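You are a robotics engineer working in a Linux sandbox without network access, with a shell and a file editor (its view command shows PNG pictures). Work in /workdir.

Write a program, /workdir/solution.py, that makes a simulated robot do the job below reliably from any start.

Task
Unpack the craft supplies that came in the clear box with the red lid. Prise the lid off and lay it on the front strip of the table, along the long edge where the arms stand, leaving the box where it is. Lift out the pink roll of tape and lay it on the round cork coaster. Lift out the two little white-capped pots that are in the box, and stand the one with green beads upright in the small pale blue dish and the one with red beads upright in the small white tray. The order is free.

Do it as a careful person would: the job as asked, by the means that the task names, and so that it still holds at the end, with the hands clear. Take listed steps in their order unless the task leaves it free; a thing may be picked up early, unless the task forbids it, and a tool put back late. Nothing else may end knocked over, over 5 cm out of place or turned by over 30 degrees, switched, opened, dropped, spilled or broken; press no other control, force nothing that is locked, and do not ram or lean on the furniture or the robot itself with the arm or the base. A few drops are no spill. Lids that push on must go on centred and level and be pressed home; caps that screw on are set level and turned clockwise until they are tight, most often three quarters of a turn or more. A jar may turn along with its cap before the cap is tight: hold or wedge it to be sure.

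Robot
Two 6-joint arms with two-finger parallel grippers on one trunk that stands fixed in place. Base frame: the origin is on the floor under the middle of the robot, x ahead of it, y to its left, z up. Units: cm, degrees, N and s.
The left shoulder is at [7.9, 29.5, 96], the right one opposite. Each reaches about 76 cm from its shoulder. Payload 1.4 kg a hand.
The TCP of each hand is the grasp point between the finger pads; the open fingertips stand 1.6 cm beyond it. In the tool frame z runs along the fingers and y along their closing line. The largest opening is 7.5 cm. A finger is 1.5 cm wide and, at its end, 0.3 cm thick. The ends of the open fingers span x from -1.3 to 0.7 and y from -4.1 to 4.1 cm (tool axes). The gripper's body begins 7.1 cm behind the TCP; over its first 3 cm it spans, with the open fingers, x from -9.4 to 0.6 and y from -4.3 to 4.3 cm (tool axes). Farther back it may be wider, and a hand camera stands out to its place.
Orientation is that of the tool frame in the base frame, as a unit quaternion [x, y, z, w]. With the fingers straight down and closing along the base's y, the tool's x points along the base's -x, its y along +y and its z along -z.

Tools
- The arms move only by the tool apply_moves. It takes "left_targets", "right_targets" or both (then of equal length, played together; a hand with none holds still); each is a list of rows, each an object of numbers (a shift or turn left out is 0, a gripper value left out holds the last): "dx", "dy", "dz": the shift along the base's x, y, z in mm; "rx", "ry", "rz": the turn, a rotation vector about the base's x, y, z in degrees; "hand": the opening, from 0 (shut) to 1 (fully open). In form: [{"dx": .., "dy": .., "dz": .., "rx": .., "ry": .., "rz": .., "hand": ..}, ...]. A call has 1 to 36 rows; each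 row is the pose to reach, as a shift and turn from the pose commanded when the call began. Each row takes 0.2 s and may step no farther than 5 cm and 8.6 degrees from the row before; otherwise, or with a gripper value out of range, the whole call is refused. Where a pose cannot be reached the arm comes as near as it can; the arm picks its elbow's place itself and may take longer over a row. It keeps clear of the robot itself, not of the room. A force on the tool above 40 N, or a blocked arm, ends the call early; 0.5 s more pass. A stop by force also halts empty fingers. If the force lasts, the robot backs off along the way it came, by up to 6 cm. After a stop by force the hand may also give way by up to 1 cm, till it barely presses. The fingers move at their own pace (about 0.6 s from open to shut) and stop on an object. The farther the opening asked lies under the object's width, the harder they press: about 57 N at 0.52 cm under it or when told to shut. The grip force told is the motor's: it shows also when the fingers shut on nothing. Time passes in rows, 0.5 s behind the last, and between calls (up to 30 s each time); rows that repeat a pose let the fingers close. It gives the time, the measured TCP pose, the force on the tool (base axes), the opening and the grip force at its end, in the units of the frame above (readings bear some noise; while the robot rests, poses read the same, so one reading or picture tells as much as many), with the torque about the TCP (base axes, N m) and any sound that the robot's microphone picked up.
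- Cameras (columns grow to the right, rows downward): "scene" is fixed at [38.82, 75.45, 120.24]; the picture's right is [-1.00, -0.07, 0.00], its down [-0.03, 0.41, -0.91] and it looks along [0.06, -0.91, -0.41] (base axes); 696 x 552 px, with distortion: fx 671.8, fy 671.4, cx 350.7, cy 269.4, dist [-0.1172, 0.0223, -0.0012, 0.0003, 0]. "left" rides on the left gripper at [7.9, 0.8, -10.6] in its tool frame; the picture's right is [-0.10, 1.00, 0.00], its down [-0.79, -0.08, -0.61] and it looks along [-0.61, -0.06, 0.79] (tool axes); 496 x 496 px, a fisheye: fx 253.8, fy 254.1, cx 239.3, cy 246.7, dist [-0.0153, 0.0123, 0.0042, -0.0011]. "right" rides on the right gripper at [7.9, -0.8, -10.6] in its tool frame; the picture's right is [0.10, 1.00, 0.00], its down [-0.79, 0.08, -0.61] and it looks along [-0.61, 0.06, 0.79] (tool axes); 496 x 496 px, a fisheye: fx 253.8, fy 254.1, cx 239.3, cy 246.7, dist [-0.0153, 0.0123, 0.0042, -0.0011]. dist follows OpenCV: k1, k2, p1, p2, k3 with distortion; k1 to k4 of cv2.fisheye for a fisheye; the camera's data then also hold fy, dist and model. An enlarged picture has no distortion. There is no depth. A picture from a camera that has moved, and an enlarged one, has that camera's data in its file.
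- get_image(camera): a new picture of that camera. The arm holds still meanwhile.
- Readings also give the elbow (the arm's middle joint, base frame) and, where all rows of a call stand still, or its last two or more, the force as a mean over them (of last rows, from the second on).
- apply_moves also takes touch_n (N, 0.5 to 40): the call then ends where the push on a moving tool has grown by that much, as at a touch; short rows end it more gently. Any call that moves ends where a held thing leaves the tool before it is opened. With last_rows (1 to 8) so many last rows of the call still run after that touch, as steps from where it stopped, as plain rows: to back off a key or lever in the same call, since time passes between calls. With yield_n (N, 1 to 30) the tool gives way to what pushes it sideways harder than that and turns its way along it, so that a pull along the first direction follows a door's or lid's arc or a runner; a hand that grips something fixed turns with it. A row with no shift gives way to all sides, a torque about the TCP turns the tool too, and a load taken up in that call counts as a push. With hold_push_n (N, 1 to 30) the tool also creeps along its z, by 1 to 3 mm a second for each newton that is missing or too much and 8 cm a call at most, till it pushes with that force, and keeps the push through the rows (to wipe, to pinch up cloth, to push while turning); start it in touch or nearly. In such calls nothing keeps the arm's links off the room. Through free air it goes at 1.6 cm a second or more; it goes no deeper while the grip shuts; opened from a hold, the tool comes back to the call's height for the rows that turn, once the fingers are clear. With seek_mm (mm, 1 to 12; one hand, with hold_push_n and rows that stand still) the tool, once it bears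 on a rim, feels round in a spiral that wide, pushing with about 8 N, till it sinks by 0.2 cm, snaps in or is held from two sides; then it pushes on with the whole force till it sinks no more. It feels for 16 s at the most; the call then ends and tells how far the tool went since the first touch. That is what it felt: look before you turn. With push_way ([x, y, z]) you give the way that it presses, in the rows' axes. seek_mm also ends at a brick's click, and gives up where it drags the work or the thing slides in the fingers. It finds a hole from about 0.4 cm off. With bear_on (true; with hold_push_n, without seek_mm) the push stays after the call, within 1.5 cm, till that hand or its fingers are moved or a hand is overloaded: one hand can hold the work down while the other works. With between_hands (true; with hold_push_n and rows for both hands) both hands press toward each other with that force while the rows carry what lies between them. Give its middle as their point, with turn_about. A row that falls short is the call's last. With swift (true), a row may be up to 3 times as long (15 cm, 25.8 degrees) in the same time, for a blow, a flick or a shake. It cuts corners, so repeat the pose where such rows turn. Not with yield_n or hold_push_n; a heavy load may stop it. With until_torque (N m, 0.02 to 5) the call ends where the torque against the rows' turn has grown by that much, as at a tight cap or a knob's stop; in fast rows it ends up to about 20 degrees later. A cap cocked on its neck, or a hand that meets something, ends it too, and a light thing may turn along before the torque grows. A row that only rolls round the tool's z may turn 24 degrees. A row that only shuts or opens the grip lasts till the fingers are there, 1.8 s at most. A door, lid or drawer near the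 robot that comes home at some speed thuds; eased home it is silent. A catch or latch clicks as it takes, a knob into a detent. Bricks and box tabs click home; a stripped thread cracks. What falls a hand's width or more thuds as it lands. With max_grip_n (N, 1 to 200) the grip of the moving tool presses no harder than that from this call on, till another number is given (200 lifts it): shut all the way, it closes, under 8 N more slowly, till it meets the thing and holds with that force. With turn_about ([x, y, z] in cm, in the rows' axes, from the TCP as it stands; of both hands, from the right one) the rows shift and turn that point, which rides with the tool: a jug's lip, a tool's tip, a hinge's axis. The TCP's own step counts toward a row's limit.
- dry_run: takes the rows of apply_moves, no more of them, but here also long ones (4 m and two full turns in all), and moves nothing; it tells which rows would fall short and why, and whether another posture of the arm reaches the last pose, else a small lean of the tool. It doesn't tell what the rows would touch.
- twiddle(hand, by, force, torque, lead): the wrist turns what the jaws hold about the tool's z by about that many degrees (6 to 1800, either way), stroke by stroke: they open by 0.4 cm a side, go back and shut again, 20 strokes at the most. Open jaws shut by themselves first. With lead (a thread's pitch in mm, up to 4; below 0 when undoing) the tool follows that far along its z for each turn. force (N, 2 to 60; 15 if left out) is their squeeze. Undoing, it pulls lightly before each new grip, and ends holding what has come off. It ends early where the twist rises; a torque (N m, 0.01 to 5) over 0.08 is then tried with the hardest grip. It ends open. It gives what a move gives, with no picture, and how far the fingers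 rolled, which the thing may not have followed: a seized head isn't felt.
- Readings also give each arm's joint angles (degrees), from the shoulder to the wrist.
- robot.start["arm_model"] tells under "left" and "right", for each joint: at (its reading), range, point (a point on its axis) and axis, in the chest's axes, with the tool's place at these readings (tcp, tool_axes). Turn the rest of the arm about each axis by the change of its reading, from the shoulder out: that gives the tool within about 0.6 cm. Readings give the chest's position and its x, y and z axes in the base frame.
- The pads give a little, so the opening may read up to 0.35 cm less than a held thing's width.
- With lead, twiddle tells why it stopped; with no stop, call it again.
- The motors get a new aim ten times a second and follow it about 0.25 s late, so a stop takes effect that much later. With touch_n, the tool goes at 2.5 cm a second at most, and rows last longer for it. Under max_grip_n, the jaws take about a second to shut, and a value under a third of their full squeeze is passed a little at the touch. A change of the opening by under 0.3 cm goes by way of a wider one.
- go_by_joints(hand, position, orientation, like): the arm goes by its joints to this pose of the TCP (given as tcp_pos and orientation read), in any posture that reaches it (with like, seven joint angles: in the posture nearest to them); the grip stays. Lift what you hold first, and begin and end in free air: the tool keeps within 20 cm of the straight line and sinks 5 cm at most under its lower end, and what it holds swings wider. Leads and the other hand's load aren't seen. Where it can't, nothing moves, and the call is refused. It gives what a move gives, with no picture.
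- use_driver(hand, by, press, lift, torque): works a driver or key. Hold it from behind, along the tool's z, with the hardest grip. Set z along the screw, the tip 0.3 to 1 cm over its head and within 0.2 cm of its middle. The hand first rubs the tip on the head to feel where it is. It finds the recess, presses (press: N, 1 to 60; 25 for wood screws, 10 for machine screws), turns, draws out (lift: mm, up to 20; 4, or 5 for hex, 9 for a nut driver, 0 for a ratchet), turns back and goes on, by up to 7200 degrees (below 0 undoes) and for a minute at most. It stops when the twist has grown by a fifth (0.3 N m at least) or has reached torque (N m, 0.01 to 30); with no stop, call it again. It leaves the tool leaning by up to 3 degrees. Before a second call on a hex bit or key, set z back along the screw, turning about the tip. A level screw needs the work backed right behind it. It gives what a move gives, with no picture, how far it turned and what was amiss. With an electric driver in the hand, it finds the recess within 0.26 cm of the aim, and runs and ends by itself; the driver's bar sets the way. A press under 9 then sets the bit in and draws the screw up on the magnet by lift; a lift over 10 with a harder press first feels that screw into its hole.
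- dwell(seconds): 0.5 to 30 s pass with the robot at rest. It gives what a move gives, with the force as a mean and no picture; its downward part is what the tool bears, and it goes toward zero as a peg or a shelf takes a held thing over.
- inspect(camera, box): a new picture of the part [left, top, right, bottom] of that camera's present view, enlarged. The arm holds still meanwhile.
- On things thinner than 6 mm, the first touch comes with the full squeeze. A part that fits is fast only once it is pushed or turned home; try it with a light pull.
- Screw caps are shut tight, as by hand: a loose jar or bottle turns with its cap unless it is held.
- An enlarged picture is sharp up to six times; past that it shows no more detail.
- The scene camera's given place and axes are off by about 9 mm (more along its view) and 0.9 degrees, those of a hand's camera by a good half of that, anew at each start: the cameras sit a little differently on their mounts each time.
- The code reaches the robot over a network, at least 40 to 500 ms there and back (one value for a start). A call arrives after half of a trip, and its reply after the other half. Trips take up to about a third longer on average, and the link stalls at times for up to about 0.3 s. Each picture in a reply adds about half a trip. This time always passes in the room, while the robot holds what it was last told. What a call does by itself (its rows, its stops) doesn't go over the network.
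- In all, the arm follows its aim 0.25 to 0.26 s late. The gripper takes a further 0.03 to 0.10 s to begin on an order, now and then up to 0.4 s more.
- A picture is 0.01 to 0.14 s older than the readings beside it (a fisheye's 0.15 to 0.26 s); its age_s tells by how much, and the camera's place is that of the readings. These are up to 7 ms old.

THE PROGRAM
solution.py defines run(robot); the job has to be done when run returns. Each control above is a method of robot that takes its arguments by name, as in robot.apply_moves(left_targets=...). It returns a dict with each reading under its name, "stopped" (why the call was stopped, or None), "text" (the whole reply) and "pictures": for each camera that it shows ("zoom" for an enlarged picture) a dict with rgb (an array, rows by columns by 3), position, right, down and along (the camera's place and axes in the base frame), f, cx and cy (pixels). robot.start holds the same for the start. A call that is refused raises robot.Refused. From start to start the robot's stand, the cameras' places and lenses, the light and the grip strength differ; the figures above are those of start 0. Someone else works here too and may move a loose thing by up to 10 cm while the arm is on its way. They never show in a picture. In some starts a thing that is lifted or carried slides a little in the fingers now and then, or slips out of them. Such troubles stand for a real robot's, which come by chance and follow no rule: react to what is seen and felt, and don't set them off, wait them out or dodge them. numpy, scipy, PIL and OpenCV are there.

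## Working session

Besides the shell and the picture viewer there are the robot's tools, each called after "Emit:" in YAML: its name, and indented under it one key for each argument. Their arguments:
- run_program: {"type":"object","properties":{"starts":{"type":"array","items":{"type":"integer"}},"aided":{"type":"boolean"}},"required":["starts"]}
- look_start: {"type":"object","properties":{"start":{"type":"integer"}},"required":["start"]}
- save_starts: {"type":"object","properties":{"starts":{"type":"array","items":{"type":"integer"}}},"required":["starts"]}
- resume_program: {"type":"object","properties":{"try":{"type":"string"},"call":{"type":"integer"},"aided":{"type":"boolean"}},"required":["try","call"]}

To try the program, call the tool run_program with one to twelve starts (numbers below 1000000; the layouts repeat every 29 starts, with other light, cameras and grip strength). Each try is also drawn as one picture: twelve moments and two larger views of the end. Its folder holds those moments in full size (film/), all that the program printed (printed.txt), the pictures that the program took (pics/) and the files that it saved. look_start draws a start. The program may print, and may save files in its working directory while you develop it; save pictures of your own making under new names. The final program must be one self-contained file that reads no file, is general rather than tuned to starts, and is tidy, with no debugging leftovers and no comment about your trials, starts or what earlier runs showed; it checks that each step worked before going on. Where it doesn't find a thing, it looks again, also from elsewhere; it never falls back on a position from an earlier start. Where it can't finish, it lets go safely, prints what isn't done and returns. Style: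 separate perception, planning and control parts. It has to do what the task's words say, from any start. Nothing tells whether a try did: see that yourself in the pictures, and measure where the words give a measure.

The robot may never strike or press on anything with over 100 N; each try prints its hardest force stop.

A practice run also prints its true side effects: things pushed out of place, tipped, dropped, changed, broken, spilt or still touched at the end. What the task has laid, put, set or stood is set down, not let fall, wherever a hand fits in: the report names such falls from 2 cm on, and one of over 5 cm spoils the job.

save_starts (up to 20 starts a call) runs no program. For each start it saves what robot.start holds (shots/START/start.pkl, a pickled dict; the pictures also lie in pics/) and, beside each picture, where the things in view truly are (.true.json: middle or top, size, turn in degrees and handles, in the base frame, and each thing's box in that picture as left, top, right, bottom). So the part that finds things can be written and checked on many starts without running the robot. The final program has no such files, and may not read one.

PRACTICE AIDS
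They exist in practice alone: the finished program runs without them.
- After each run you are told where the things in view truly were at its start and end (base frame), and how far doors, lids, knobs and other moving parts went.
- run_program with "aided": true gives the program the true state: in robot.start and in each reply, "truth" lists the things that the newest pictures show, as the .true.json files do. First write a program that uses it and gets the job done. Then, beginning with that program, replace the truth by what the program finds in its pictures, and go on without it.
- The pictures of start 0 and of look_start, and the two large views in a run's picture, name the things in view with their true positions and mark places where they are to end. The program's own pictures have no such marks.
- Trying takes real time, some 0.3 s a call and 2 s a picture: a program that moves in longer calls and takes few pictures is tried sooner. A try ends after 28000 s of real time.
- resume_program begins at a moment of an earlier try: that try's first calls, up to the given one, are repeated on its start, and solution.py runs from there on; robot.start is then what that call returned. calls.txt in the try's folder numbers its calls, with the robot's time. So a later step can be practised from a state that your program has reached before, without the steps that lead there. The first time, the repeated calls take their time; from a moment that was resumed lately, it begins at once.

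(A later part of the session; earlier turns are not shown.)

```bash
cd /workdir && cat src/5_job*
```

```text
# ======================================================================================
# The job
# ======================================================================================

class Trouble(Exception):
    """A step did not work."""


TITLES = {"red": "pot of red beads", "green": "pot of green beads", "tape": "roll of tape"}


class Worker:
    """Moves that both halves of the job use."""

    TRAVEL_HEIGHT = 12.0             # of the tool over the table: a held pot then clears the box

    def __init__(self, rig, scene):
        self.rig, self.arms, self.scene = rig, rig.arms, scene

    def persist(self, troubles):
        """Take step after step till nothing is left to do or too many have gone wrong."""
        for _ in range(troubles + 6):
            try:
                if not self.step():
                    return
            except (Trouble, self.rig.robot.Refused) as trouble:
                print("A step failed:", trouble)
                for arm in self.arms:
                    with suppress(Trouble, self.rig.robot.Refused):
                        self.rise(arm)
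                troubles -= 1
                if not troubles:
                    return

    def clear_hands(self):
        for arm in self.arms:
            with suppress(Trouble, self.rig.robot.Refused):
                self.rest(arm)

    def move_both(self, goals, **options):
        stopped = self.rig.move(goals, **options)
        if stopped:
            raise Trouble(stopped)

    def move(self, arm, goal, **options):
        self.move_both({arm: goal}, **options)

    def rise(self, arm):
        missing = self.scene.table + self.TRAVEL_HEIGHT - arm.pose.p[2]
        if missing > 0.8:
            self.move(arm, arm.pose.raised(missing), step=1.5)

    def travel(self, arm, goal, opening=None, step=2.5, exact=False):
        """With the other arm out of the way: up, over the things on the table, and down."""
        for other in self.arms:
            if other is not arm:
                self.rest(other)
        if apart(arm.pose.p, goal.p) > 2.5 or np.linalg.norm(arm.pose.twist_to(goal)[3:]) > 15:
            self.rise(arm)
            missing = self.scene.table + self.TRAVEL_HEIGHT - goal.p[2]
            if missing > 0.8:
                self.move(arm, goal.raised(missing), step=step, opening=opening)
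        self.move(arm, goal, step=step, opening=opening, exact=exact)

    def rest(self, arm):
        if apart(arm.pose.p, rest_pose(arm).p) > 4:
            self.rise(arm)
            self.move(arm, rest_pose(arm))

    def set_down(self, arm, goal):
        """Sink slowly a little past the goal, so that the load is borne, and stop pressing."""
        self.move(arm, goal.raised(-0.4), step=0.4, touching=True)
        note("set", arm.pose.p - goal.p)
        self.rig.relax([arm])

    def lookouts(self, near, arms):
        """Bring a hand's camera over a place, then over others round it, one after another."""
        for offset in ([0, 0, 0], [14, 4, 0], [10, -14, 0], [10, 18, 0], [-4, -18, 0], [-4, 18, 0]):
            target = np.r_[near[:2], self.scene.table] + offset
            for arm in sorted(arms, key=lambda arm: apart(arm.shoulder, target)):
                pose = lookout(arm, target, 17)
                if pose:
                    self.travel(arm, pose)
                    yield arm
                    break


class LidWork(Worker):
    """Prises the lid off and lays it on the front strip."""

    def __init__(self, rig, scene):
        super().__init__(rig, scene)
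        self.edge = None

    @property
    def lid(self):
        return self.scene["lid"]

    @property
    def loose(self):
        """The lid pops as it comes loose, and snaps if it is pressed home again."""
        return [sound for sound in self.rig.sounds if sound in ("pop", "snap")][-1:] == ["pop"]

    def see(self, arm):
        """A view in which the lid was found, or None."""
        view = self.rig.look(arm)
        seen = self.scene.see_lid(arm, view, self.loose)
        note("look", arm.name, ["lid"] * seen)
        return view if seen else None

    def search(self):
        for arm in self.lookouts(self.lid.p, self.arms):
            view = self.see(arm)
            if view:
                return view
        raise Trouble("the lid is nowhere to be seen")

    def levers(self, out, up, pitch):
        return {arm: lever_pose(arm, self.lid, out, up, pitch) for arm in self.arms}

    def close_in(self):
        """Bring both hands beside the lid by stages, fingers toward it, and look at each stage."""
        for arm in self.arms:
            self.rise(arm)
        for out, up, pitch in ((10, 8, 28), (8, 3.2, 21), (6.5, 1.2, 14)):
            aim, above = self.lid, self.levers(10, 8, 45)
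            self.move_both(self.levers(out, up, pitch), opening=PRISE_OPENING)
            seen = [self.see(arm) for arm in self.arms]
            if up < 8 and not (all(seen) and apart(self.lid.p, aim.p) < 2.5):
                self.move_both(above)
                self.search()
                raise Trouble("the lid was not where it was expected")

    def prise(self):
        """Set a fingertip of each hand against the box's wall under the lid's edge, and tip the
        hands up: the fingers lever the lid off while their tips hold the box down between them."""
        self.close_in()
        lid, ramp = self.lid, np.linspace(0, 1, 7)[1:, None]
        state, drift = np.array([10.0, 0.0]), np.zeros(2)        # the hands' pitch and their share of the forces

        def tips():
            return np.array([lid.inv() @ (arm.pose @ lever_tip(arm)) for arm in self.arms])

        def press(pitch, share):
            stages, commands = state + ramp * ([pitch, share] - state), {}
            for arm, shift in zip(self.arms, drift):
                path = [lever_pose(arm, lid @ Pose([-shift, 0, 0]), BOX_WALL, PRISE_LEVEL, p) for p, _ in stages]
                forces = [lid.R @ [0, -arm.side * PRISE_PUSH * s, -PRISE_WEIGHT * s * s] for _, s in stages]
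                commands[arm] = arm.commands(path, [(force, lever_tip(arm)) for force in forces])
            state[:] = pitch, share
            stopped = self.rig.play(commands)
            note("press", pitch, stopped, tips().ravel(), self.rig.sounds)
            return stopped

        try:
            self.move_both(self.levers(5.6, -1.5, state[0]), exact=True)
            self.move_both(self.levers(4.5, -1.5, state[0]), step=0.4, touching=True)
            self.move_both(self.levers(4.3, PRISE_LEVEL, state[0]), step=0.3, touching=True)
            note("under", tips().ravel())
            stopped, set_at = press(state[0], 1.0), tips()
            for pitch, share in ((18, 1.0), (26, 1.0), (34, 1.0), (41, 0.85), (48, 0.7)):
                slid, was_loose = tips() - set_at, self.loose
                if stopped or np.ptp(slid[:, 2]) > 1.3:
                    break
                drift += 0.7 * slid[:, 0]
                stopped = press(pitch, 0.7 if was_loose else share)
                if pitch > 40 and self.loose == was_loose:       # a lid that has just popped is raised a little more
                    break
        finally:
            self.rig.relax(self.arms)
            for _ in range(3):
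                if np.abs(tips()[:, 1]).min() < LID_HALF[1] + 0.7:
                    self.rig.move(self.levers(6.7, -0.9, state[0]), step=0.3, touching=True)
            self.move_both(self.levers(10, 8, 45))

    def find_spot(self, grasp):
        """Look at the table's front edge, and choose a free place along it."""
        arm = grasp.arm
        for back, aside in ((9, 13), (5, 20), (14, 16)):
            over = self.scene["box"].p + [-back, aside * arm.side, 16]
            self.travel(arm, tool_at(over, pointing(0, 5)), grasp.opening)
            view = self.see(arm) or self.rig.look(arm)
            self.edge = find_front_edge(view, self.scene["box"].p, self.scene.table) or self.edge
            for spot in lid_spots(self.edge, grasp) if self.edge else []:
                if is_bare(view, spot.raised(-LID_LYING), LID_HALF[:2] + 1.2):
                    return spot
        raise Trouble("no free place was seen on the table's front strip")

    def lift(self):
        """Pinch the lid's rim and lift it. Returns the grasp and where the lid is to go."""
        grasp = plan_lid_grasp(self.arms, self.lid)
        if grasp is None:
            raise Trouble("the lid is out of reach")
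        arm, spot = grasp.arm, self.find_spot(grasp)
        for height in (5, 1.5):
            aim = self.lid
            self.travel(arm, (aim @ grasp.hold).raised(height), grasp.opening, exact=height < 2)
            seen = self.see(arm)
            if not seen:
                self.search()
            if not seen or apart(self.lid.p, aim.p) > 2.5:
                raise Trouble("the lid was not where it was expected")
        pose = self.lid @ grasp.hold
        self.move(arm, pose.raised(0.9), exact=True)
        self.move(arm, pose.raised(-0.15), step=0.4, touching=True)
        note("lid down", arm.pose.p - pose.p)
        self.rig.grip(arm, 0)
        note("lid grip", arm.opening, self.rig.sounds)
        if not self.loose or not 0.7 < arm.opening < 1.6:
            self.rig.grip(arm, grasp.opening)
            raise Trouble("the lid's rim was missed" if self.loose else "the lid snapped home again")
        self.move(arm, pose.raised(2.8), step=0.4)
        return grasp, spot

    def lay(self):
        grasp, spot = self.lift()
        arm, pose = grasp.arm, spot @ grasp.hold
        try:
            if self.scene.lid_on_box:
                self.move(arm, (self.lid @ Pose([0, 13 * arm.side, 2.8])) @ grasp.hold, step=1.5)
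            self.move(arm, pose.raised(2.2), step=1.5)
            self.move(arm, pose.raised(1.0), step=1)
            self.set_down(arm, pose.raised(-0.2))
        finally:
            self.scene.put("lid", grasp.foot, LID_LYING, [1, 1, 5])
            self.rig.grip(arm, grasp.opening)
        self.move(arm, arm.pose.raised(7), step=1.5)
        if not self.see(arm):
            self.search()
        note("lid laid", self.edge.inv() @ self.lid.p)

    def undone(self):
        laid = not self.scene.lid_on_box and self.edge and LID_HALF[1] < (self.edge.inv() @ self.lid.p)[0] < LID_HALF[1] + 5
        return [] if laid else ["lid on the front strip"]

    def step(self):
        if not self.undone():
            return False
        if self.scene.lid_on_box and not self.loose:
            self.prise()
            if not self.loose:
                raise Trouble("the lid has not come loose")
        else:
            self.lay()
        return True


class Unpacking(Worker):
    """Takes the pots and the tape out of the box and sets them down at their places."""

    def __init__(self, rig, scene):
        super().__init__(rig, scene)
        self.held = None             # the name of what is in a hand, and the grasp
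        self.unsure = set(SHAPES) - {"box"}      # what has to be seen (again) before it counts
        self.beads_seen = False
        self.tries = dict.fromkeys(PLACES, 0)

    def look(self, arm, wanted=()):
        view, name = self.rig.look(arm), None
        if self.held:
            name, grasp = self.held
            view.hide(grasp.foot @ body_of(name, 0.4))
        seen = self.scene.update(arm, view, wanted, name)
        note("look", arm.name, sorted(seen))
        self.unsure -= seen
        return seen

    def survey(self, names):
        """Look from above, and then from elsewhere, till all these things have been seen."""
        missing = set(names)
        near = np.mean([self.scene[name if name in self.scene else "box"].p for name in names], axis=0)
        for arm in self.lookouts(near, [self.held[1].arm] if self.held else self.arms):
            missing -= self.look(arm, missing)
            if not missing:
                return
        raise Trouble("not seen: " + ", ".join(sorted(missing)))

    def approach(self, name, plan, heights):
        """Come down over a thing by stages, looking at each, and follow it if it has been moved.
        The hand's shadow may hide a pot's cap at the last stage."""
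        for _ in range(4):
            grasp = plan()
            if grasp is None:
                raise Trouble(f"no way to reach the {name}")
            note("plan", name, grasp.arm.name, grasp.yaw, np.degrees(np.arccos(-grasp.hold.R[2, 2])))
            for height in heights:
                aim, first = self.scene.floor(self.scene[name].p), height == heights[0]
                self.travel(grasp.arm, grasp.at(aim).raised(height), None if self.held else grasp.opening, exact=not first)
                seen = name in self.look(grasp.arm, [name] if first else [])
                if not seen and (first or name not in POTS):
                    self.survey([name])
                    break
                if apart(self.scene[name].p, aim) > (1.8 if first else 1.0):
                    break
            else:
                return grasp
        raise Trouble(f"could not settle over the {name}")

    def pick_up(self, name):
        low = 3.8 if name in POTS else 7.2
        own = [PLACES[name]]
        either = [PLACES[pot] for pot in POTS] if name in POTS and not self.beads_seen else own
        grasp = self.approach(name, lambda: plan_grasp(self.arms, name, either, self.scene)
                              or plan_grasp(self.arms, name, own, self.scene), (low + 4, low))
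        arm, pose = grasp.arm, grasp.at(self.scene[name].p)
        self.move(arm, pose.raised(low), exact=True)
        self.move(arm, pose, step=0.8, touching=True)
        note("down", arm.pose.p - pose.p, "room", room(grasp, self.scene[name].p, name, self.scene))
        if arm.pose.p[2] - pose.p[2] > 0.9:
            raise Trouble(f"the fingers met something on their way down to the {name}")
        self.rig.grip(arm, 0, 14)
        note("grip", arm.opening)
        self.held = name, replace(grasp, hold=Pose(self.scene[name].p, yawed(grasp.yaw)).inv() @ Pose(arm.pose.p, pose.R))
        if not self.holding:
            raise Trouble(f"the fingers missed the {name}")
        self.move(arm, arm.pose.raised(self.scene.table + 7.6 - self.scene[name].p[2]), step=1, exact=True)

    @property
    def holding(self):
        name, grasp = self.held
        return 2.4 < grasp.arm.opening < 3.4 if name in POTS else 0.4 < grasp.arm.opening < 1.5

    def check_beads(self):
        """Tell the pots apart. In the box reflections falsify the beads' colour, but in the hand it is plain."""
        name, grasp = self.held
        view = self.rig.look(grasp.arm)
        redness = beads(view, grasp.foot.p, self.scene.colour(view))[0]
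        note("beads", name, redness)
        seen = "red" if redness > 0.11 else "green"
        self.beads_seen = True
        if seen != name:
            self.scene.swap_pots()
            self.held = seen, grasp

    def put_down(self):
        name, grasp = self.held
        place = PLACES[name]
        grasp = self.approach(place, lambda: plan_release(grasp, name, self.scene.floor(self.scene[place].p), self.scene), (7.3, 3))
        foot = self.scene.floor(self.scene[place].p)
        self.move(grasp.arm, grasp.at(foot).raised(1.3), step=1, exact=True)
        if not self.holding:
            raise Trouble(f"the {name} has slipped from the fingers")
        note("over", name, place)
        self.set_down(grasp.arm, grasp.at(foot))
        self.let_go()
        self.look(grasp.arm)

    def let_go(self):
        """Open the fingers and rise. Should the thing cling to a finger, strip it off on its floor."""
        (name, grasp), arm = self.held, self.held[1].arm
        foot, pose = grasp.foot, arm.pose
        self.scene.put(name, foot, self.scene.level(foot.p), [0.5, 0.5, 0])
        self.held = None
        self.unsure.add(name)
        self.rig.grip(arm, grasp.opening + 0.6 * (name in POTS))
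        for depth in (1.0, 1.5, 2.0):
            before, body = self.rig.look(arm), grasp.foot @ body_of(name)
            self.move(arm, pose.raised(1.8), step=0.6, touching=True)
            alike = likeness(before, self.rig.look(arm), body)
            note("cling", alike, arm.pose.p - pose.p)
            if alike < 0.75:
                break
            self.move(arm, pose.raised(-depth), step=0.4, touching=True)
        self.move(arm, pose.raised(8), step=1.5)

    def put_back(self):
        """Set the held thing down where it was taken from, or just let go if it is lost."""
        name, grasp = self.held
        if self.holding:
            self.travel(grasp.arm, grasp.at(self.scene[name].p).raised(7.3))
            self.look(grasp.arm)
            for height in (7.3, 1.3):
                self.move(grasp.arm, grasp.at(self.scene[name].p).raised(height), step=1, exact=True)
            self.set_down(grasp.arm, grasp.at(self.scene[name].p))
            self.let_go()
        else:
            self.scene.put(name, grasp.foot, self.scene.level(grasp.foot.p), [3, 3, 0])
            self.held = None
            self.rig.grip(grasp.arm, grasp.opening)

    def transfer(self, name):
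        self.tries[name] += 1
        try:
            self.pick_up(name)
            if name in POTS:
                self.check_beads()
            self.put_down()
        except Trouble:
            self.unsure |= set(PLACES)
            raise
        finally:
            if self.held:
                self.put_back()

    def in_place(self, name):
        return not {name, PLACES[name]} & self.unsure and self.scene.holder(self.scene[name].p) == PLACES[name]

    def undone(self):
        return [f"{TITLES[name]} at the {place}" for name, place in PLACES.items() if not self.in_place(name)]

    def step(self):
        """Move the next thing. After the last one, all are looked at once more."""
        if self.held:
            self.put_back()
        if self.unsure:
            with suppress(Trouble):
                self.survey(self.unsure)
        ready = [name for name in PLACES if not self.in_place(name) and not {name, PLACES[name]} & self.unsure]
        if ready:
            self.transfer(min(ready, key=self.tries.get))
            if all(self.scene.holder(self.scene[name].p) == PLACES[name] for name in PLACES if name in self.scene):
                self.unsure = set(SHAPES) - {"box"}
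        elif self.unsure:
            raise Trouble("not seen: " + ", ".join(sorted(self.unsure)))
        return bool(ready)


def first_sight(rig):
    """Calibrate the hands' cameras and find the lid on its box, from elsewhere if need be.
    Returns the scene, or None."""
    pictures = rig.robot.start["pictures"]
    for arm in rig.arms:
        mount, error = fit_camera_mount(pictures[arm.name], arm.reading, arm.opening)
        note("mount", mount.p, error)
        arm.mount = mount if error < 0.6 else Pose()
    shoulder = rig.arms[0].shoulder[2]
    for ahead, aside in ((10, -8), (18, 8), (0, 5), (0, 0)):
        views = [View(pictures["scene"])] + [arm.view(pictures[arm.name]) for arm in rig.arms]
        lids = [lid.pose for lid in (find_lid_below(view, shoulder) for view in views) if lid]
        if lids:
            scene = Scene(rig.belief, Pose(np.median([lid.p for lid in lids], axis=0), lids[-1].R))
            for arm in rig.arms:
                scene.see_lid(arm, arm.view(pictures[arm.name]), loose=False)
            return scene
        rig.move({arm: Pose(rest_pose(arm).p + [ahead, aside * arm.side, 0], pointing(0, 15)) for arm in rig.arms})
        pictures = {camera: rig.picture(camera) for camera in ("scene", *SIDES)}
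    return None


def run(robot):
    rig = Rig(robot)
    scene = first_sight(rig)
    if scene is None:
        print("Nothing is done: the box with the red lid was not found.")
        return
    note("hook", rig, scene)
    lid_work, unpacking = LidWork(rig, scene), Unpacking(rig, scene)
    lid_work.persist(8)
    if not scene.lid_on_box:
        unpacking.persist(10)
    unpacking.clear_hands()
    left = lid_work.undone() + unpacking.undone()
    print("Not done: " + ", ".join(left) if left else "All is done.")
```

```bash
cd /workdir && cat src/3_ctl* src/4_plan*
```

```text
# ======================================================================================
# Control
# ======================================================================================

SIDES = ("left", "right")


class Chain:
    """Kinematics of one arm."""

    JOINTS = [0, 1, 3, 4, 5, 6]      # of the seven readings, those that belong to a real joint
    WEIGHTS = np.repeat([1.0, 0.05], 3)      # where a pose is out of reach, the tool leans rather than falls short

    def __init__(self, model, chest):
        self.rest, self.range = (np.array(model[key], float)[self.JOINTS].T for key in ("at", "range"))
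        self.points = chest @ np.array(model["point"])[self.JOINTS]
        self.axes = unit(np.array(model["axis"])[self.JOINTS]) @ chest.R.T
        self.tool = chest @ Pose(model["tcp"], frame_of(model["tool_axes"]))

    def forward(self, q):
        """The tool's pose, and its twist for a degree of each joint."""
        frame, points, axes = Pose(), [], []
        for point, axis, spin in zip(self.points, self.axes, turn(self.axes * (q - self.rest)[:, None])):
            points.append(frame @ point)
            axes.append(frame.R @ axis)
            frame = frame @ Pose(point - spin @ point, spin)
        tool = frame @ self.tool
        return tool, np.hstack([np.radians(np.cross(axes, tool.p - np.array(points))), axes]).T

    def inverse(self, goal, q, limits=None):
        """Joint angles within the limits that come nearest to the goal, and by how much they miss it."""
        low, high = self.range if limits is None else limits
        q = np.clip(q, low, high)
        for _ in range(30):
            tool, jacobian = self.forward(q)
            error = tool.twist_to(goal) * self.WEIGHTS
            system = np.vstack([jacobian * self.WEIGHTS[:, None], 0.003 * np.eye(6)])
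            bounds = np.maximum(low - q, -15), np.minimum(high - q, 15)
            step = lsq_linear(system, np.r_[error, np.zeros(6)], bounds, "bvls").x
            q = q + step
            if np.abs(step).max() < 0.02:
                break
        return q, float(np.linalg.norm(error))


class Arm:
    """One arm: where it truly is, and what must be commanded to get it somewhere.

    The readings err by the zeros of the joints and the place of the arm's foot, which stay, and by
    some play at the tool, which changes with the posture. The cameras keep the belief in them up to date.
    """

    BLOCKS = {"zeros": (1.0, 1.2, 1.8, 2.5, 2.2, 2.2), "foot": (3, 3, 3), "play": (0.25, 0.25, 0.25, 0.7, 0.7, 0.7)}
    DEAD_BAND = np.array([0.2, 0.62, 0.4, 0.3, 0.4, 0.25])     # lag of each joint by friction
    STIFFNESS = np.array([1.31, 1.31, 1.31, 0.175, 0.52, 0.175])       # N m per degree
    MARGINS = np.array([1.5, 1.5, 28, 1.5, 1.5, 1.5])          # from the joints' stops; the elbow stays bent
    RESERVE = np.array([4, 4, 7, 5, 3, 4])                     # what a plan keeps on top of these
    CATCH_UP = 0.8                   # degrees a row by which a joint's reading may drift from its true angle

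    def __init__(self, name, reply, belief):
        self.name, self.side, self.belief = name, 1 if name == "left" else -1, belief
        self.chain = Chain(reply["arm_model"][name], Pose(reply["chest position"], frame_of(reply["chest axes"])))
        self.mount = Pose()          # the true camera from the given one, in the tool frame
        self.lead = np.zeros(6)      # the way in which each joint was last driven
        self.read(reply)
        self.commanded = self.last_look = self.reading
        for block, spread in self.BLOCKS.items():
            belief.set((name, block), 0, spread)
        belief.learn(self.error_rows()[:3], np.zeros(3), 0.7 ** 2 * np.eye(3))   # the TCP's place is read fairly well

    def read(self, reply):
        self.reading = Pose(reply[self.name + "_tcp_pos"],
                            Rotation.from_quat(reply[self.name + "_orientation"]).as_matrix())
        self.opening = reply[self.name + "_opening"]
        self.q = self.chain.inverse(self.reading, np.array(reply[self.name + "_joint angles"])[Chain.JOINTS])[0]

    @property
    def errors(self):
        """The believed error of the joints, and the twist of the tool beyond that."""
        zeros, foot, play = (self.belief[self.name, block] for block in self.BLOCKS)
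        return zeros, play + np.r_[foot, 0, 0, 0]

    def error_rows(self):
        """How the true tool twists with the belief's numbers."""
        zeros, foot, play = (self.belief.rows((self.name, block)) for block in self.BLOCKS)
        return self.chain.forward(self.q + self.errors[0])[1] @ zeros + np.eye(6, 3) @ foot + play

    def pose_at(self, q):
        zeros, twist = self.errors
        return self.chain.forward(q + zeros)[0].nudged(twist)

    @property
    def pose(self):
        return self.pose_at(self.q)

    @property
    def shoulder(self):
        return self.chain.points[0]

    def view(self, picture):
        """The view of a picture just taken. The farther the arm has come since the last, the more its play has changed."""
        keep = 0.97 * np.exp(-np.linalg.norm(self.last_look.twist_to(self.reading) / np.repeat([40, 80], 3)))
        self.belief.drift((self.name, "play"), (1 - keep ** 2) * np.diag(self.BLOCKS["play"]) ** 2, keep)
        self.last_look = self.reading
        view = View(picture, self.pose @ self.mount @ self.reading.inv())
        view.hide_gripper(self.pose, self.opening)
        return view

    def joints_for(self, pose, q, reserve=0.0):
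        """The joint readings at which the tool truly comes nearest to a pose, and its miss there.
        Both the true joints and the readings have to stay within their limits."""
        zeros, twist = self.errors
        limits = self.chain.range + np.outer([1, -1], self.MARGINS + reserve * self.RESERVE)
        true, short = self.chain.inverse(pose, q, limits)
        q, miss = self.chain.inverse(self.chain.forward(true)[0].nudged(-twist), q + zeros, limits + zeros)
        return q - zeros, short + miss

    def reaches(self, *poses, reserve=1.0):
        q = self.chain.rest
        for pose in poses:
            q, miss = self.joints_for(pose, q, reserve)
            if miss > 0.02:
                return False
        return True

    def commands(self, path, loads=None):
        """For each pose of a path, the pose to command and the least number of rows to get there.

        Each joint is led by its friction and its load; a load is a force and the point of the tool
        at which it is to be exerted. Near a straight elbow or a flat wrist the true joints part quickly
        from the readings, and the tool strays unless the arm goes slowly.
        """
        q, slack, out = self.q, self.q, []
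        true = self.chain.inverse(self.pose, q)[0]
        for k, pose in enumerate(path):
            offset, q = true - q, self.joints_for(pose, q)[0]
            true = self.chain.inverse(self.pose_at(q), true)[0]
            slack = np.clip(slack, q - 0.15, q + 0.15)
            self.lead = (q - slack) / 0.15
            aim = q + self.DEAD_BAND * self.lead
            if loads is not None:
                force, point = loads[k]
                wrench = np.r_[np.degrees(force), np.cross(pose.R @ point, force)] / 100
                aim = aim + self.chain.forward(true)[1].T @ wrench / self.STIFFNESS
            command = self.chain.forward(np.clip(aim, *(self.chain.range + [[0.3], [-0.3]])))[0]
            out.append((command, int(np.ceil(np.abs(true - q - offset).max() / self.CATCH_UP))))
        return out

    def learn_sag(self):
        """After a move through free air: what of the tool's lag is not friction is taken out of the
        record of the commanded pose, so that the next commands lead by as much."""
        pose, jacobian = self.chain.forward(self.q + self.DEAD_BAND * self.lead)
        friction = jacobian * self.DEAD_BAND * np.where(np.abs(self.lead) > 0.99, 0.35, 1.0)
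        sag = np.diag(np.repeat([0.3, 0.5], 3) ** 2)
        twist = sag @ np.linalg.solve(sag + friction @ friction.T, self.commanded.twist_to(pose))
        self.commanded = self.commanded.nudged(np.clip(twist, -1.5, 1.5))


class Rig:
    """The robot's controls: both arms, the cameras and the microphone."""

    MAX_ROWS = 36

    def __init__(self, robot):
        self.robot, self.sounds, self.swaying = robot, [], False
        blocks = {(name, block): len(spread) for name in SIDES for block, spread in Arm.BLOCKS.items()}
        self.belief = Belief({**blocks, **Scene.BLOCKS})
        self.arms = [Arm(name, robot.start, self.belief) for name in SIDES]

    def take(self, reply):
        for arm in self.arms:
            if arm.name + "_tcp_pos" in reply:
                arm.read(reply)
        for line in reply["text"].splitlines():
            if line.startswith("heard"):
                self.sounds += re.findall(r"[a-z]+", line)[1:]
        return reply

    def picture(self, camera):
        """A picture, once the arms have come to rest."""
        if self.swaying:
            self.take(self.robot.dwell(seconds=1.0))
            self.swaying = False
        return self.take(self.robot.get_image(camera=camera))["pictures"][camera]

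    def look(self, arm):
        return arm.view(self.picture(arm.name))

    def play(self, commands, openings=None, **options):
        """Run equally long lists of commands. Returns why it stopped early, or None."""
        rows, last = [], {arm: arm.commanded for arm in commands}
        for step in zip(*commands.values()):
            poses, least = zip(*step)
            row = dict(zip(commands, poses))
            count = max(*least, *(last[arm].steps_to(row[arm], 4.8, 8.3) for arm in row))
            rows += [{arm: last[arm].toward(row[arm], (k + 1) / count) for arm in row} for k in range(count)]
            last = row
        while rows:
            chunk = [{arm: arm.commanded for arm in commands}] + rows[:self.MAX_ROWS]
            targets = {arm.name + "_targets": [self.row(arm, row[arm], (openings or {}).get(arm)) for row in chunk[1:]]
                       for arm in commands}
            reply, self.swaying = self.take(self.robot.apply_moves(**targets, **options)), True
            if reply["stopped"]:
                for arm in commands:
                    arm.commanded, arm.lead = arm.reading, np.zeros(6)
                return reply["stopped"]
            cut = re.search(r"\(row (\d+): ([^;]*); short by ([\d.]+) cm", reply["text"])    # such a row is the last
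            done, short = (int(cut[1]), float(cut[3])) if cut else (len(chunk) - 1, 0.0)
            for arm in commands:
                before, after = chunk[done - 1][arm], chunk[done][arm]
                arm.commanded = after.toward(before, min(1.0, short / (np.linalg.norm(after.p - before.p) + 1e-6)))
            if short > 1 or cut and "other arm" in cut[2]:
                return cut[2]
            rows = rows[done:]
        return None

    @staticmethod
    def row(arm, pose, opening):
        numbers = np.r_[10 * (pose.p - arm.commanded.p), rotvec(pose.R @ arm.commanded.R.T)]
        row = dict(zip(("dx", "dy", "dz", "rx", "ry", "rz"), map(float, numbers)))
        if opening is not None:
            row["hand"] = min(1.0, opening / FULL_OPENING)
        return row

    def move(self, goals, step=3.0, opening=None, exact=False, touching=False):
        """Straight moves of one or both arms. `exact` takes up what is left of the way;
        `touching` says that something may be in the way."""
        for _ in range(3 if exact else 1):
            starts = {arm: arm.pose for arm in goals}
            count = max(starts[arm].steps_to(goal, step, 6) for arm, goal in goals.items())
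            pace = np.minimum(1, np.minimum(np.arange(1, count + 4), np.arange(count + 3, 0, -1)) / 3)
            shares = np.cumsum(pace) / pace.sum()            # gently off, and gently to rest
            commands = {arm: arm.commands([starts[arm].toward(goal, share) for share in shares])
                        for arm, goal in goals.items()}
            stopped = self.play(commands, dict.fromkeys(goals, opening))
            if stopped:
                return stopped
            short = max(np.linalg.norm(arm.pose.p - goal.p) for arm, goal in goals.items())
            if not touching:
                for arm in goals:
                    arm.learn_sag()
                if short > 3:
                    self.relax(goals)
                    return "the arm fell short of its aim"
            if short < 0.15:
                break
        return None

    def relax(self, arms):
        """Stop pressing, and stay."""
        return self.play({arm: [(arm.commands([arm.pose])[0][0], 6)] for arm in arms})

    def grip(self, arm, opening, force=200):
        """Work the fingers, with the arm at rest."""
        return self.play({arm: [(arm.commanded, 4)]}, {arm: opening}, max_grip_n=force)


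# ======================================================================================
# Planning
# ======================================================================================

FINGERS_DOWN = np.diag([-1.0, 1.0, -1.0])


def pointing(yaw, tilt):
    """Fingers down, leaning out by `tilt` toward `yaw`, and closing across that way."""
    return yawed(yaw) @ turn([0, -tilt, 0]) @ FINGERS_DOWN


def tool_at(point, axes, tool_point=TIP):
    return Pose(point - axes @ tool_point, axes)


def rest_pose(arm):
    return Pose(arm.shoulder * [1, 1, 0] + [22, 3 * arm.side, arm.shoulder[2] + 4], pointing(0, 0))


def lookout(arm, target, height, tilt=20, yaw=None):
    """A pose over the target from which the camera sees it clear of the fingers, or None."""
    outward = heading(target - arm.shoulder)
    for back in (0, 5, 10, 15):
        spot = target + height * UP - yawed(outward) @ [back, 0, 0]
        for lean in range(tilt, 50, 5):
            pose = tool_at(spot, pointing(outward / 2 if yaw is None else yaw, lean))
            if arm.reaches(pose):
                return pose
    return None


PRISE_OPENING = 4.6
PRISE_LEVEL = -0.35                  # of the fingertips, from the lid's middle: high enough to bear on its edge
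PRISE_PUSH = 27.0                    # with which each presses on the box's wall, so that it doesn't slip
PRISE_WEIGHT = 4.7                   # with which each bears down, so that the box can't roll


def lever_tip(arm):
    """The inner edge of the lower fingertip of a hand that comes from its side of the box."""
    return TIP + [0, arm.side * PRISE_OPENING / 2, 0]


def lever_pose(arm, lid, out, up, pitch):
    """That fingertip beside the lid's long side, `out` and `up` from the lid's middle."""
    axes = lid.R @ turn([-arm.side * (90 - pitch), 0, 0]) @ FINGERS_DOWN
    return tool_at(lid @ [0, arm.side * out, up], axes, lever_tip(arm))


@dataclass
class Grasp:
    arm: Arm
    hold: Pose           # the tool in the frame of the thing, turned by `yaw`
    yaw: float
    opening: float

    def at(self, point):
        return Pose(point, yawed(self.yaw)) @ self.hold

    @property
    def foot(self):
        """The pose of the held thing."""
        return self.arm.pose @ self.hold.inv()


def plan_lid_grasp(arms, lid):
    """A pinch of the raised rim from above, on the arm's own side of the lid."""
    for reserve, tilt in product((2.0, 1.0), range(0, 31, 5)):
        for arm in sorted(arms, key=lambda arm: apart(arm.shoulder, lid.p)):
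            hold = tool_at(np.array([0, arm.side * LID_RIM, LID_RECESS]), pointing(0, tilt))
            grasp = Grasp(arm, hold, wrap(lid.yaw, 180), 2.5)
            if arm.reaches(grasp.at(lid.p), grasp.at(lid.p).raised(5), reserve=reserve):
                return grasp
    return None


def lid_spots(edge, grasp):
    """Places for the held lid on the front strip, lengthwise along the edge, nearest first."""
    side = grasp.arm.side
    spots = [edge @ Pose([LID_HALF[1] + 2.2, side * offset, LID_LYING], yawed(-90 * side)) for offset in range(19, 40, 4)]
    return [spot for spot in spots if grasp.arm.reaches(spot @ grasp.hold, (spot @ grasp.hold).raised(3))]


def gripper_points(arm, opening):
    """Points on the hull of the fingers, the gripper's body and the camera, in the tool frame."""
    points = [[x, side * (opening / 2 + thick), TIP[2] - d]
              for d in np.arange(0, 8.1, 0.5) for side in (1, -1) for thick in (0, 0.3 + 0.32 * d)
              for x in np.linspace(0.7, -0.5 - 0.72 * d, 3)]
    points += [[x, y, z] for x in (0.6, -4.4, -9.4) for y in np.linspace(-4.3, 4.3, 5) for z in (-7.1, -10)]
    points += [[7.9 + x, 0.8 * arm.side + y, -10.6 + z] for x in (-1.5, 1.5) for y in (-1.5, 1.5) for z in (-1.5, 1.5)]
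    return np.array(points)


def room_to_box(points, box):
    """How far the points stay from the walls of the open box."""
    local = box.inv() @ points
    height = np.clip(local[:, 2] / BOX_HEIGHT, 0, 1)
    corner = np.abs(local[:, :2]) - np.c_[4.6 + 0.6 * height, 1.1 + 0.5 * height]
    outward = np.linalg.norm(np.maximum(corner, 0), axis=1) + np.minimum(corner.max(1), 0) - 2.4
    sideways = np.maximum(-outward, outward - 0.5)
    return float(np.maximum(sideways, local[:, 2] - BOX_HEIGHT).min())


def room_to_thing(points, name, foot):
    radius, height = body_of(name).max(0)[[0, 2]]
    offset = points - foot
    return float(np.maximum(np.hypot(offset[:, 0], offset[:, 1]) - radius, offset[:, 2] - height).min())


def room(grasp, foot, name, scene):
    """The least clearance of the open hand round a thing and on its way up from there.
    Brushing the box's wall does less harm than meeting another thing, and counts for less."""
    points = grasp.at(foot) @ gripper_points(grasp.arm, grasp.opening)
    points = np.vstack([points + lift * UP for lift in (0, 1.5, 3)])
    return min([room_to_box(points, scene["box"]) + 0.6]
               + [room_to_thing(points, other, scene[other].p) for other in PLACES
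                  if other != name and other in scene])


def plan_release(grasp, name, foot, scene, reserves=(1.0, 0.5, 0.0)):
    """The grasp, turned so that the held thing can be set down with its foot there; or None."""
    outward = heading(foot - grasp.arm.shoulder)
    for reserve in reserves:
        for yaw in sorted(outward + np.arange(-90, 91, 10), key=lambda yaw: abs(yaw - 0.8 * outward)):
            turned = replace(grasp, yaw=yaw)
            if (room(turned, foot, name, scene) > 0.8 + 0.5 * reserve
                    and grasp.arm.reaches(turned.at(foot), turned.at(foot).raised(2), reserve=reserve)):
                return turned
    return None


def plan_grasp(arms, name, places, scene):
    """The grasp with most room that also lets the same hand set the thing down at these places.

    A pot is taken by its cap. The open fingers don't fit round the tape in the box,
    so it is taken by its wall, with one finger in the hole.
    """
    foot, options = scene[name].p, []
    for arm in arms:
        outward = heading(foot - arm.shoulder)
        for yaw in wrap(scene["box"].yaw, 15) + np.arange(-105, 106, 15):
            for tilt in range(15, 46, 5):
                if name in POTS:
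                    holds = [tool_at((POT_HEIGHT - CAP_HEIGHT / 2) * UP, pointing(0, tilt), np.array([-0.6, 0, 0.2]))]
                else:
                    holds = [tool_at(np.array([0, side * 1.6, 0.35]), pointing(0, tilt)) for side in (1, -1)]
                for hold in holds:
                    grasp = Grasp(arm, hold, yaw, 4.2 if name in POTS else 2.5)
                    free = min(room(grasp, foot, name, scene), 0.8 if name in POTS else 1.4)
                    if free > 0.3:
                        options.append((free - 0.012 * tilt - 0.001 * abs(yaw - outward), grasp))
    options.sort(key=lambda option: -option[0])
    for reserve in (1.0, 0.4):
        hopeless = set()
        for _, grasp in options:
            key, pose = (grasp.arm, tuple(grasp.hold.p)), grasp.at(foot)
            if key not in hopeless and grasp.arm.reaches(pose, pose.raised(4), reserve=reserve):
                if all(plan_release(grasp, name, scene.floor(scene[place].p), scene, [reserve]) for place in places):
                    return grasp
                hopeless.add(key)
    return None
```

```bash
cd /workdir && cat src/2d_scene* src/2c_things*
```

```text
# ---- Putting the views together ------------------------------------------------------

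class Belief:
    """One joint normal distribution over named blocks of numbers."""

    def __init__(self, sizes):
        ends = np.cumsum(list(sizes.values()))
        self.slots = {name: slice(end - size, end) for (name, size), end in zip(sizes.items(), ends)}
        self.mean, self.cov = np.zeros(ends[-1]), np.zeros((ends[-1], ends[-1]))

    def __getitem__(self, name):
        return self.mean[self.slots[name]]

    def rows(self, name):
        """The matrix that picks a block out of all the numbers."""
        return np.eye(len(self.mean))[self.slots[name]]

    def drift(self, name, noise, keep=1.0):
        """Keep only a share of a block, and add noise of this covariance."""
        slot = self.slots[name]
        self.mean[slot] *= keep
        self.cov[slot] *= keep
        self.cov[:, slot] *= keep
        self.cov[slot, slot] += noise

    def set(self, name, mean, spread):
        self.drift(name, np.diag(np.square(spread)), keep=0.0)
        self.mean[self.slots[name]] = mean

    def copy(self, source, name):
        rows = np.eye(len(self.mean))
        rows[self.slots[name]] = self.rows(source)
        self.mean, self.cov = rows @ self.mean, rows @ self.cov @ rows.T

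    def surprise(self, rows, misses, noise):
        """The chi-square of a measurement which says that `rows @ change + misses` is noise."""
        return float(misses @ np.linalg.solve(rows @ self.cov @ rows.T + noise, misses))

    def learn(self, rows, misses, noise):
        """The Kalman update for such a measurement."""
        gain = np.linalg.solve(rows @ self.cov @ rows.T + noise, rows @ self.cov).T
        self.mean = self.mean - gain @ misses
        self.cov = self.cov - gain @ rows @ self.cov
        self.cov = (self.cov + self.cov.T) / 2


class Scene:
    """The table's height and the things on it. Each view corrects both them and the arm that took it."""

    BLOCKS = {"table": 1, "lid": 3, **dict.fromkeys(SHAPES, 3)}      # of the belief: x, y and yaw of each thing
    ANYWHERE = np.array([20, 20, 60.0])
    UNLIKELY = 22.0                  # a chi-square

    def __init__(self, belief, lid):
        self.belief, self.levels = belief, {}
        belief.set("table", lid.p[2] - LID_SEATED, [1.5])
        self.put("lid", lid, LID_SEATED, [2, 2, 5])
        self.put("box", lid, 0.0, [2, 2, 5])

    def __contains__(self, name):
        return name in self.levels

    def __getitem__(self, name):
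        """The pose of a thing's foot, or of the lid's middle."""
        x, y, yaw = self.belief[name]
        return Pose([x, y, self.table + self.levels[name]], yawed(wrap(yaw, 180)))

    @property
    def table(self):
        return self.belief["table"][0]

    def put(self, name, pose, level, spread):
        self.belief.set(name, [*pose.p[:2], pose.yaw], spread)
        self.levels[name] = level

    def colour(self, view):
        return table_colour(view, self["box"].p, self.table)

    def holder(self, point):
        """The name of what a thing at this point stands in or on, or None."""
        return next((name for name, shape in SHAPES.items()
                     if shape.floor and name in self and shape.covers(self[name], point)), None)

    def level(self, point):
        holder = self.holder(point)
        return SHAPES[holder].floor if holder else 0.0

    def floor(self, point):
        return np.array([*point[:2], self.table + self.level(point)])

    def swap_pots(self):
        green, red = (self.belief.slots[pot] for pot in POTS)
        self.belief.slots.update(green=red, red=green)
        self.levels.update(green=self.levels["red"], red=self.levels["green"])

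    def measurement(self, arm, name, sighting, anywhere=False):
        """What a sighting says of the belief; with `anywhere`, only through the thing's height and lean."""
        seen = sighting.pose
        last = seen if anywhere else self[name]
        expected = Pose([*last.p[:2], self.table + sighting.level],
                        yawed(seen.yaw + wrap(last.yaw - seen.yaw, 180) * sighting.oblong))
        thing, lever = np.zeros((6, len(self.belief.mean))), np.eye(6)
        thing[[0, 1, 5, 2]] = np.vstack([self.belief.rows(name), self.belief.rows("table")])
        lever[:3, 3:] = np.radians(np.cross(expected.p - arm.pose.p, np.eye(3)))
        wobble = sighting.wobble.copy()
        wobble[[0, 1, 5]] += anywhere * self.ANYWHERE
        slopes, misses = sighting.equations()
        return (slopes @ (thing - lever @ arm.error_rows()), misses + slopes @ seen.twist_to(expected),
                np.eye(6) + (slopes * wobble ** 2) @ slopes.T)

    def surprise(self, arm, name, sighting, anywhere=False):
        return self.belief.surprise(*self.measurement(arm, name, sighting, anywhere)) if anywhere or name in self else np.inf

    def absorb(self, arm, view, sightings):
        """Take in the sightings of one view, the least surprising first.
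        A thing that is far from where it was has been moved, or is new."""
        pending = dict(sightings)
        while pending:
            surprise, name = min((self.surprise(arm, name, sighting), name) for name, sighting in pending.items())
            sighting, before = pending.pop(name), arm.pose
            note("chi", name, surprise, self.surprise(arm, name, sighting, True))
            if surprise > self.UNLIKELY:
                self.put(name, sighting.pose, sighting.level, self.ANYWHERE)
            self.levels[name] = sighting.level
            self.belief.learn(*self.measurement(arm, name, sighting))
            for rider in (view, *sightings.values()):
                rider.pose = arm.pose @ before.inv() @ rider.pose

    def see_lid(self, arm, view, loose):
        """Look for the lid, on the box or on the table. Returns whether it was seen."""
        last = self["lid"]
        lid = (find_lid(view, last.p[2], last)
               or find_lid(view, self.table + (LID_LYING if self.lid_on_box else LID_SEATED)))
        if lid is None:
            return False
        if lid.pose.p[2] < self.table + (LID_LYING + LID_SEATED) / 2:
            lid.level, lid.wobble[2:5] = LID_LYING, (0.3, 4, 4)
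        elif loose:
            lid.level, lid.wobble[2:5] = LID_LOOSE, (0.15, 1, 1)
        else:
            lid.level = LID_SEATED
        self.absorb(arm, view, {"lid": lid})
        if self.lid_on_box:
            self.belief.copy("lid", "box")
        return True

    @property
    def lid_on_box(self):
        return self.levels["lid"] > (LID_LYING + LID_SEATED) / 2

    def search(self, arm, view, name, widely, taken=()):
        """A sighting of a thing where it was or else, if `widely`, farther off; or None."""
        shape, colour, searches = SHAPES[name], self.colour(view), []
        if name in self:
            last = self[name]
            searches.append((last.p, 2.2 if shape is POT else 4, last.yaw + np.array([-6, 0, 6]), False))
            searches += [(last.p, 15, range(0, 180, 6), True)] * widely
        elif widely:
            box = self["box"].p
            searches.append((box, 32, range(0, 180, 6), True) if shape.floor else (self.floor(box), 8, [0], True))
        for near, radius, turns, wide in searches:
            poses = [pose for pose in candidates(view, shape, near, radius, turns)
                     if all(apart(pose.p, other) > 2.4 for other in taken)]
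            for sighting in sightings_of(view, shape, poses[:6 if wide else 3], colour, shape.least + 0.08 * wide):
                foot = sighting.foot(near[2])
                sighting.level = 0.0 if shape.floor else self.level(foot)
                if shape is POT and wide and beads(view, foot, colour)[1] > 0.5:
                    continue
                if self.surprise(arm, name, sighting, anywhere=True) < self.UNLIKELY:
                    return sighting
                note("implausible", name, self.surprise(arm, name, sighting, True), sighting.pose.p)
        return None

    def update(self, arm, view, wanted, held=None):
        """Take in a view. All things in it serve to correct the arm, but only the wanted ones
        are searched for widely. Returns the names of what was seen."""
        packed = {name: self[name].p for name in PLACES if name in self and self.holder(self[name].p) == "box"}
        for name in packed:
            self.belief.drift(name, 0.08 ** 2 * np.eye(3))
        seen = set()
        for group in (("coaster", "dish", "tray", "tape"), POTS):
            sightings = {}
            for name in sorted(set(group) - {held}, key=lambda name: (name in wanted, name)):
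                taken = [other.pose.p for other in sightings.values() if name in POTS]
                sighting = self.search(arm, view, name, name in wanted, taken)
                if sighting:
                    sightings[name] = sighting
            self.absorb(arm, view, sightings)
            seen |= set(sightings)
        shifts = [apart(self[name].p, packed[name]) for name in seen & set(packed)]
        box = self.search(arm, view, "box", True) if shifts and min(shifts) > 1.2 else None
        if box:
            self.put("box", box.pose, 0.0, [0.5, 0.5, 3])
        return seen


# ---- The open box and the small things -----------------------------------------------

class Shape:
    """What a thing looks like from above.

    Across its level contours a blend of the colours' logarithms falls from the inside out, or,
    for a thin rim, peaks. `tint` bounds its colour as the logarithms of red/green and blue/green
    against the table's. `floor` is the height at which something stands in or on it.
    """

    def __init__(self, loops, blend, tint, least=0.55, faint=0.006, rim=False, skirt=0.0, floor=None):
        step = sum(np.ptp(loop, axis=0).max() for loop in loops) / 20
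        parts = [along(np.vstack([loop, loop[:1]]), step) for loop in loops]
        self.points, self.ways = (np.vstack(part) for part in zip(*parts))
        self.blend, self.tint = np.array(blend, np.float32), np.array(tint)
        self.least, self.faint, self.rim, self.skirt, self.floor = least, faint, rim, skirt, floor
        self.top, self.half = self.points[0, 2], self.points[:, :2].max(0)
        self.oblong = np.ptp(self.half) > 0.5

    def tone(self, rgb, sigma):
        return 1.7 * np.log(blur(rgb, sigma) + 90) @ self.blend

    def contour(self, view, pose):
        """Points of the contours; where the side shows, its foot counts."""
        points = pose @ self.points
        facing = (np.cross(self.ways @ pose.R.T, UP) * (view.eye - points)).sum(1) > 0
        return points - self.skirt * facing[:, None] * UP

    def covers(self, pose, point, margin=0.0):
        local = np.abs(pose.inv() @ point)[:2]
        return bool((local < self.half + margin).all() if self.oblong else np.hypot(*local) < self.half[0] + margin)


GREY, NEUTRAL = np.full(3, 1 / 3), ((-0.15, -0.2), (0.15, 0.2))
POT = Shape([circle(CAP_RADIUS, POT_HEIGHT)], GREY, NEUTRAL, least=0.65)
SHAPES = {
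    "box": Shape([rounded_rect(8.1, 4.5, 2.6, BOX_HEIGHT)], -GREY, NEUTRAL, least=0.55, floor=0.4),
    "coaster": Shape([circle(4.04, 0.45, 64)], (0, -0.3, -0.7), ((-0.1, -0.9), (0.4, -0.1)), skirt=0.45, floor=0.5),
    "dish": Shape([circle(4.1, 1.45, 64)], (-1.5, 0, 1.5), ((-0.4, -0.04), (-0.01, 0.4)), least=0.5, floor=0.38),
    "tray": Shape([rounded_rect(4.27, 2.34, 0.6, 1.1, 3)], GREY, NEUTRAL, least=0.7, faint=0.015, rim=True, floor=0.25),
    "tape": Shape([circle(TAPE_RADIUS, TAPE_HEIGHT), circle(TAPE_HOLE, TAPE_HEIGHT)[::-1]],
                  (0.9, -1.0, 0.5), ((0.1, 0.05), (0.9, 0.9)), least=0.45),
    "green": POT,
    "red": POT,
}
POTS = ("green", "red")
PLACES = {"red": "tray", "green": "dish", "tape": "coaster"}


class ShapeSighting(Sighting):
    """A small thing or the open box, by the edges along its level contours."""

    def __init__(self, view, pose, shape):
        super().__init__(view, pose, shape.oblong)
        self.shape = shape

    def trace(self, reach):
        """Find the edges within so many pixels of the contours."""
        shape, view = self.shape, self.view
        points = shape.contour(view, self.pose)
        pixels, normals = view.edge(points, shape.ways @ self.pose.R.T)
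        found, strength = strongest(view.tone(shape), pixels, normals, reach, shape.rim)
        self.shown = view.shows(pixels + 3 * normals) & view.shows(pixels - 3 * normals)
        valid = self.shown & (strength > shape.faint)
        self.points, self.found, self.normals = self.pose.inv() @ points[valid], found[valid], normals[valid]

    def misses(self, pose):
        return ((self.view.project(pose @ self.points) - self.found) * self.normals).sum(1)

    def share(self):
        """How much of the contours lies on edges."""
        return (np.abs(self.misses(self.pose)) < 0.9).sum() / max(self.shown.sum(), 0.7 * len(self.shown))

    def colour(self):
        ring = self.shape.points[:len(self.shape.points) // 2 if self.shape is SHAPES["tape"] else None]
        pixels = self.view.project(self.pose @ (ring * [0.83, 0.83, 1]))
        return np.median(sample(self.view.rgb, pixels)[self.view.shows(pixels)].reshape(-1, 3), axis=0) + 1

    def foot(self, z):
        """Where the thing is if it stands at this height."""
        middle = self.view.project(self.pose @ (self.shape.top * UP))
        return self.view.on_plane([middle], z + self.shape.top)[0] - self.shape.top * UP


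def candidates(view, shape, near, radius, turns):
    """Poses, best first, at which the picture's edges run as the shape's would."""
    cell = shape.half[0] / (20 if shape.oblong else 11)
    above = Overhead(view, near, radius + 1.4 * shape.half[0], near[2] + shape.top, cell)
    d_x, d_y = np.gradient(shape.tone(above.rgb, 1.0))
    fields = np.array([np.gradient(d_x)[0], np.gradient(d_x)[1], np.gradient(d_y)[1]] if shape.rim else [d_x, d_y])
    shown = cv2.erode(above.shown.astype(np.uint8), np.ones((5, 5)))
    fields *= shown / (np.linalg.norm(fields, axis=0) + 0.008)
    half = int(1.1 * np.linalg.norm(shape.points[:, :2], axis=1).max() / cell) + 1
    best, best_yaw = np.full(shown.shape, -1.0), np.zeros(shown.shape)
    for yaw in turns if shape.oblong else [0]:
        x, y = (np.cross(shape.ways, UP) @ yawed(yaw).T).T[:2]
        for scale in (0.94, 1.0, 1.06):
            cells = tuple((half + scale * (shape.points @ yawed(yaw).T)[:, :2] / cell).round().astype(int).T)
            score = 0
            for field, weights in zip(fields, [x * x, 2 * x * y, y * y] if shape.rim else [x, y]):
                kernel = np.zeros((2 * half + 1,) * 2, np.float32)
                np.add.at(kernel, cells, -weights / len(weights))
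                score = score + cv2.filter2D(field, -1, kernel, borderType=cv2.BORDER_CONSTANT)
            best_yaw[score > best] = yaw
            best = np.maximum(best, score)
    steep = view.steepness(above.points) > 0.5
    within = np.linalg.norm(above.points[..., :2] - near[:2], axis=-1) < radius
    peaks = np.argwhere((best == cv2.dilate(best, np.ones((9, 9)))) & (best > 0.22) & steep & within)
    return [Pose(above.points[peak] - shape.top * UP, yawed(best_yaw[peak]))
            for peak in sorted(map(tuple, peaks), key=lambda peak: -best[peak])]


def sightings_of(view, shape, poses, table, least):
    """Those of the poses at which the view has the shape's colour and contours, fitted, best first.
    A poorer fit beside a better one is its shadow's, and a glancing view tells too little."""
    found = []
    for pose in poses:
        sighting = ShapeSighting(view, pose, shape)
        tint = np.log(sighting.colour() / table)
        tint = tint[[0, 2]] - tint[1]
        if (tint < shape.tint[0]).any() or (tint > shape.tint[1]).any():
            continue
        for reach in (max(3, round(0.06 * np.ptp(view.project(pose @ shape.points), axis=0).max())), 3, 2):
            sighting.trace(reach)
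            sighting.fit(pose, np.array([5, 5, 0.6, 1.5, 1.5, 20 if shape.oblong else 0.1]))
        found.append(sighting)
    found.sort(key=ShapeSighting.share, reverse=True)
    return [sighting for k, sighting in enumerate(found)
            if sighting.share() > least and view.steepness(sighting.pose @ (shape.top * UP)) > 0.6
            and all(apart(sighting.pose.p, better.pose.p) > shape.half[0] for better in found[:k])]


def beads(view, foot, table):
    """How red (about 0.2 for red beads, 0 for green) and how light the inside of a pot looks."""
    facing = heading(view.eye - foot)
    side = [yawed(facing + angle) @ [1.1, 0, z] for angle in range(-60, 61, 10) for z in np.arange(0.6, 3.3, 0.2)]
    rgb = (sample(blur(view.rgb, 1.0), view.project(foot + side)) + 3) / (table + 3)
    darkest = rgb[rgb[:, 2] <= np.percentile(rgb[:, 2], 35)]
    return float(np.median(np.log(darkest[:, 0] / darkest[:, 1]))), float(np.median(darkest[:, 2]))


def body_of(name, margin=0.0):
    """Points round the foot and the top of a pot or of the tape."""
    radius, height = (CAP_RADIUS, POT_HEIGHT) if name in POTS else (TAPE_RADIUS, TAPE_HEIGHT)
    return np.vstack([circle(radius + margin, -margin, 16), circle(radius + margin, height + margin, 16)])


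def likeness(first, second, points):
    """How alike (up to 1) two pictures of one camera are, within the hull of the points."""
    covered = copy(first)
    covered.clear = first.clear.copy()
    covered.hide(points)
    patch = first.clear > covered.clear
    details = [(blur(grey, 1.5) - blur(grey, 6))[patch] for grey in (np.log(v.rgb.mean(2) + 12) for v in (first, second))]
    return float(np.corrcoef(*details)[0, 1])
```

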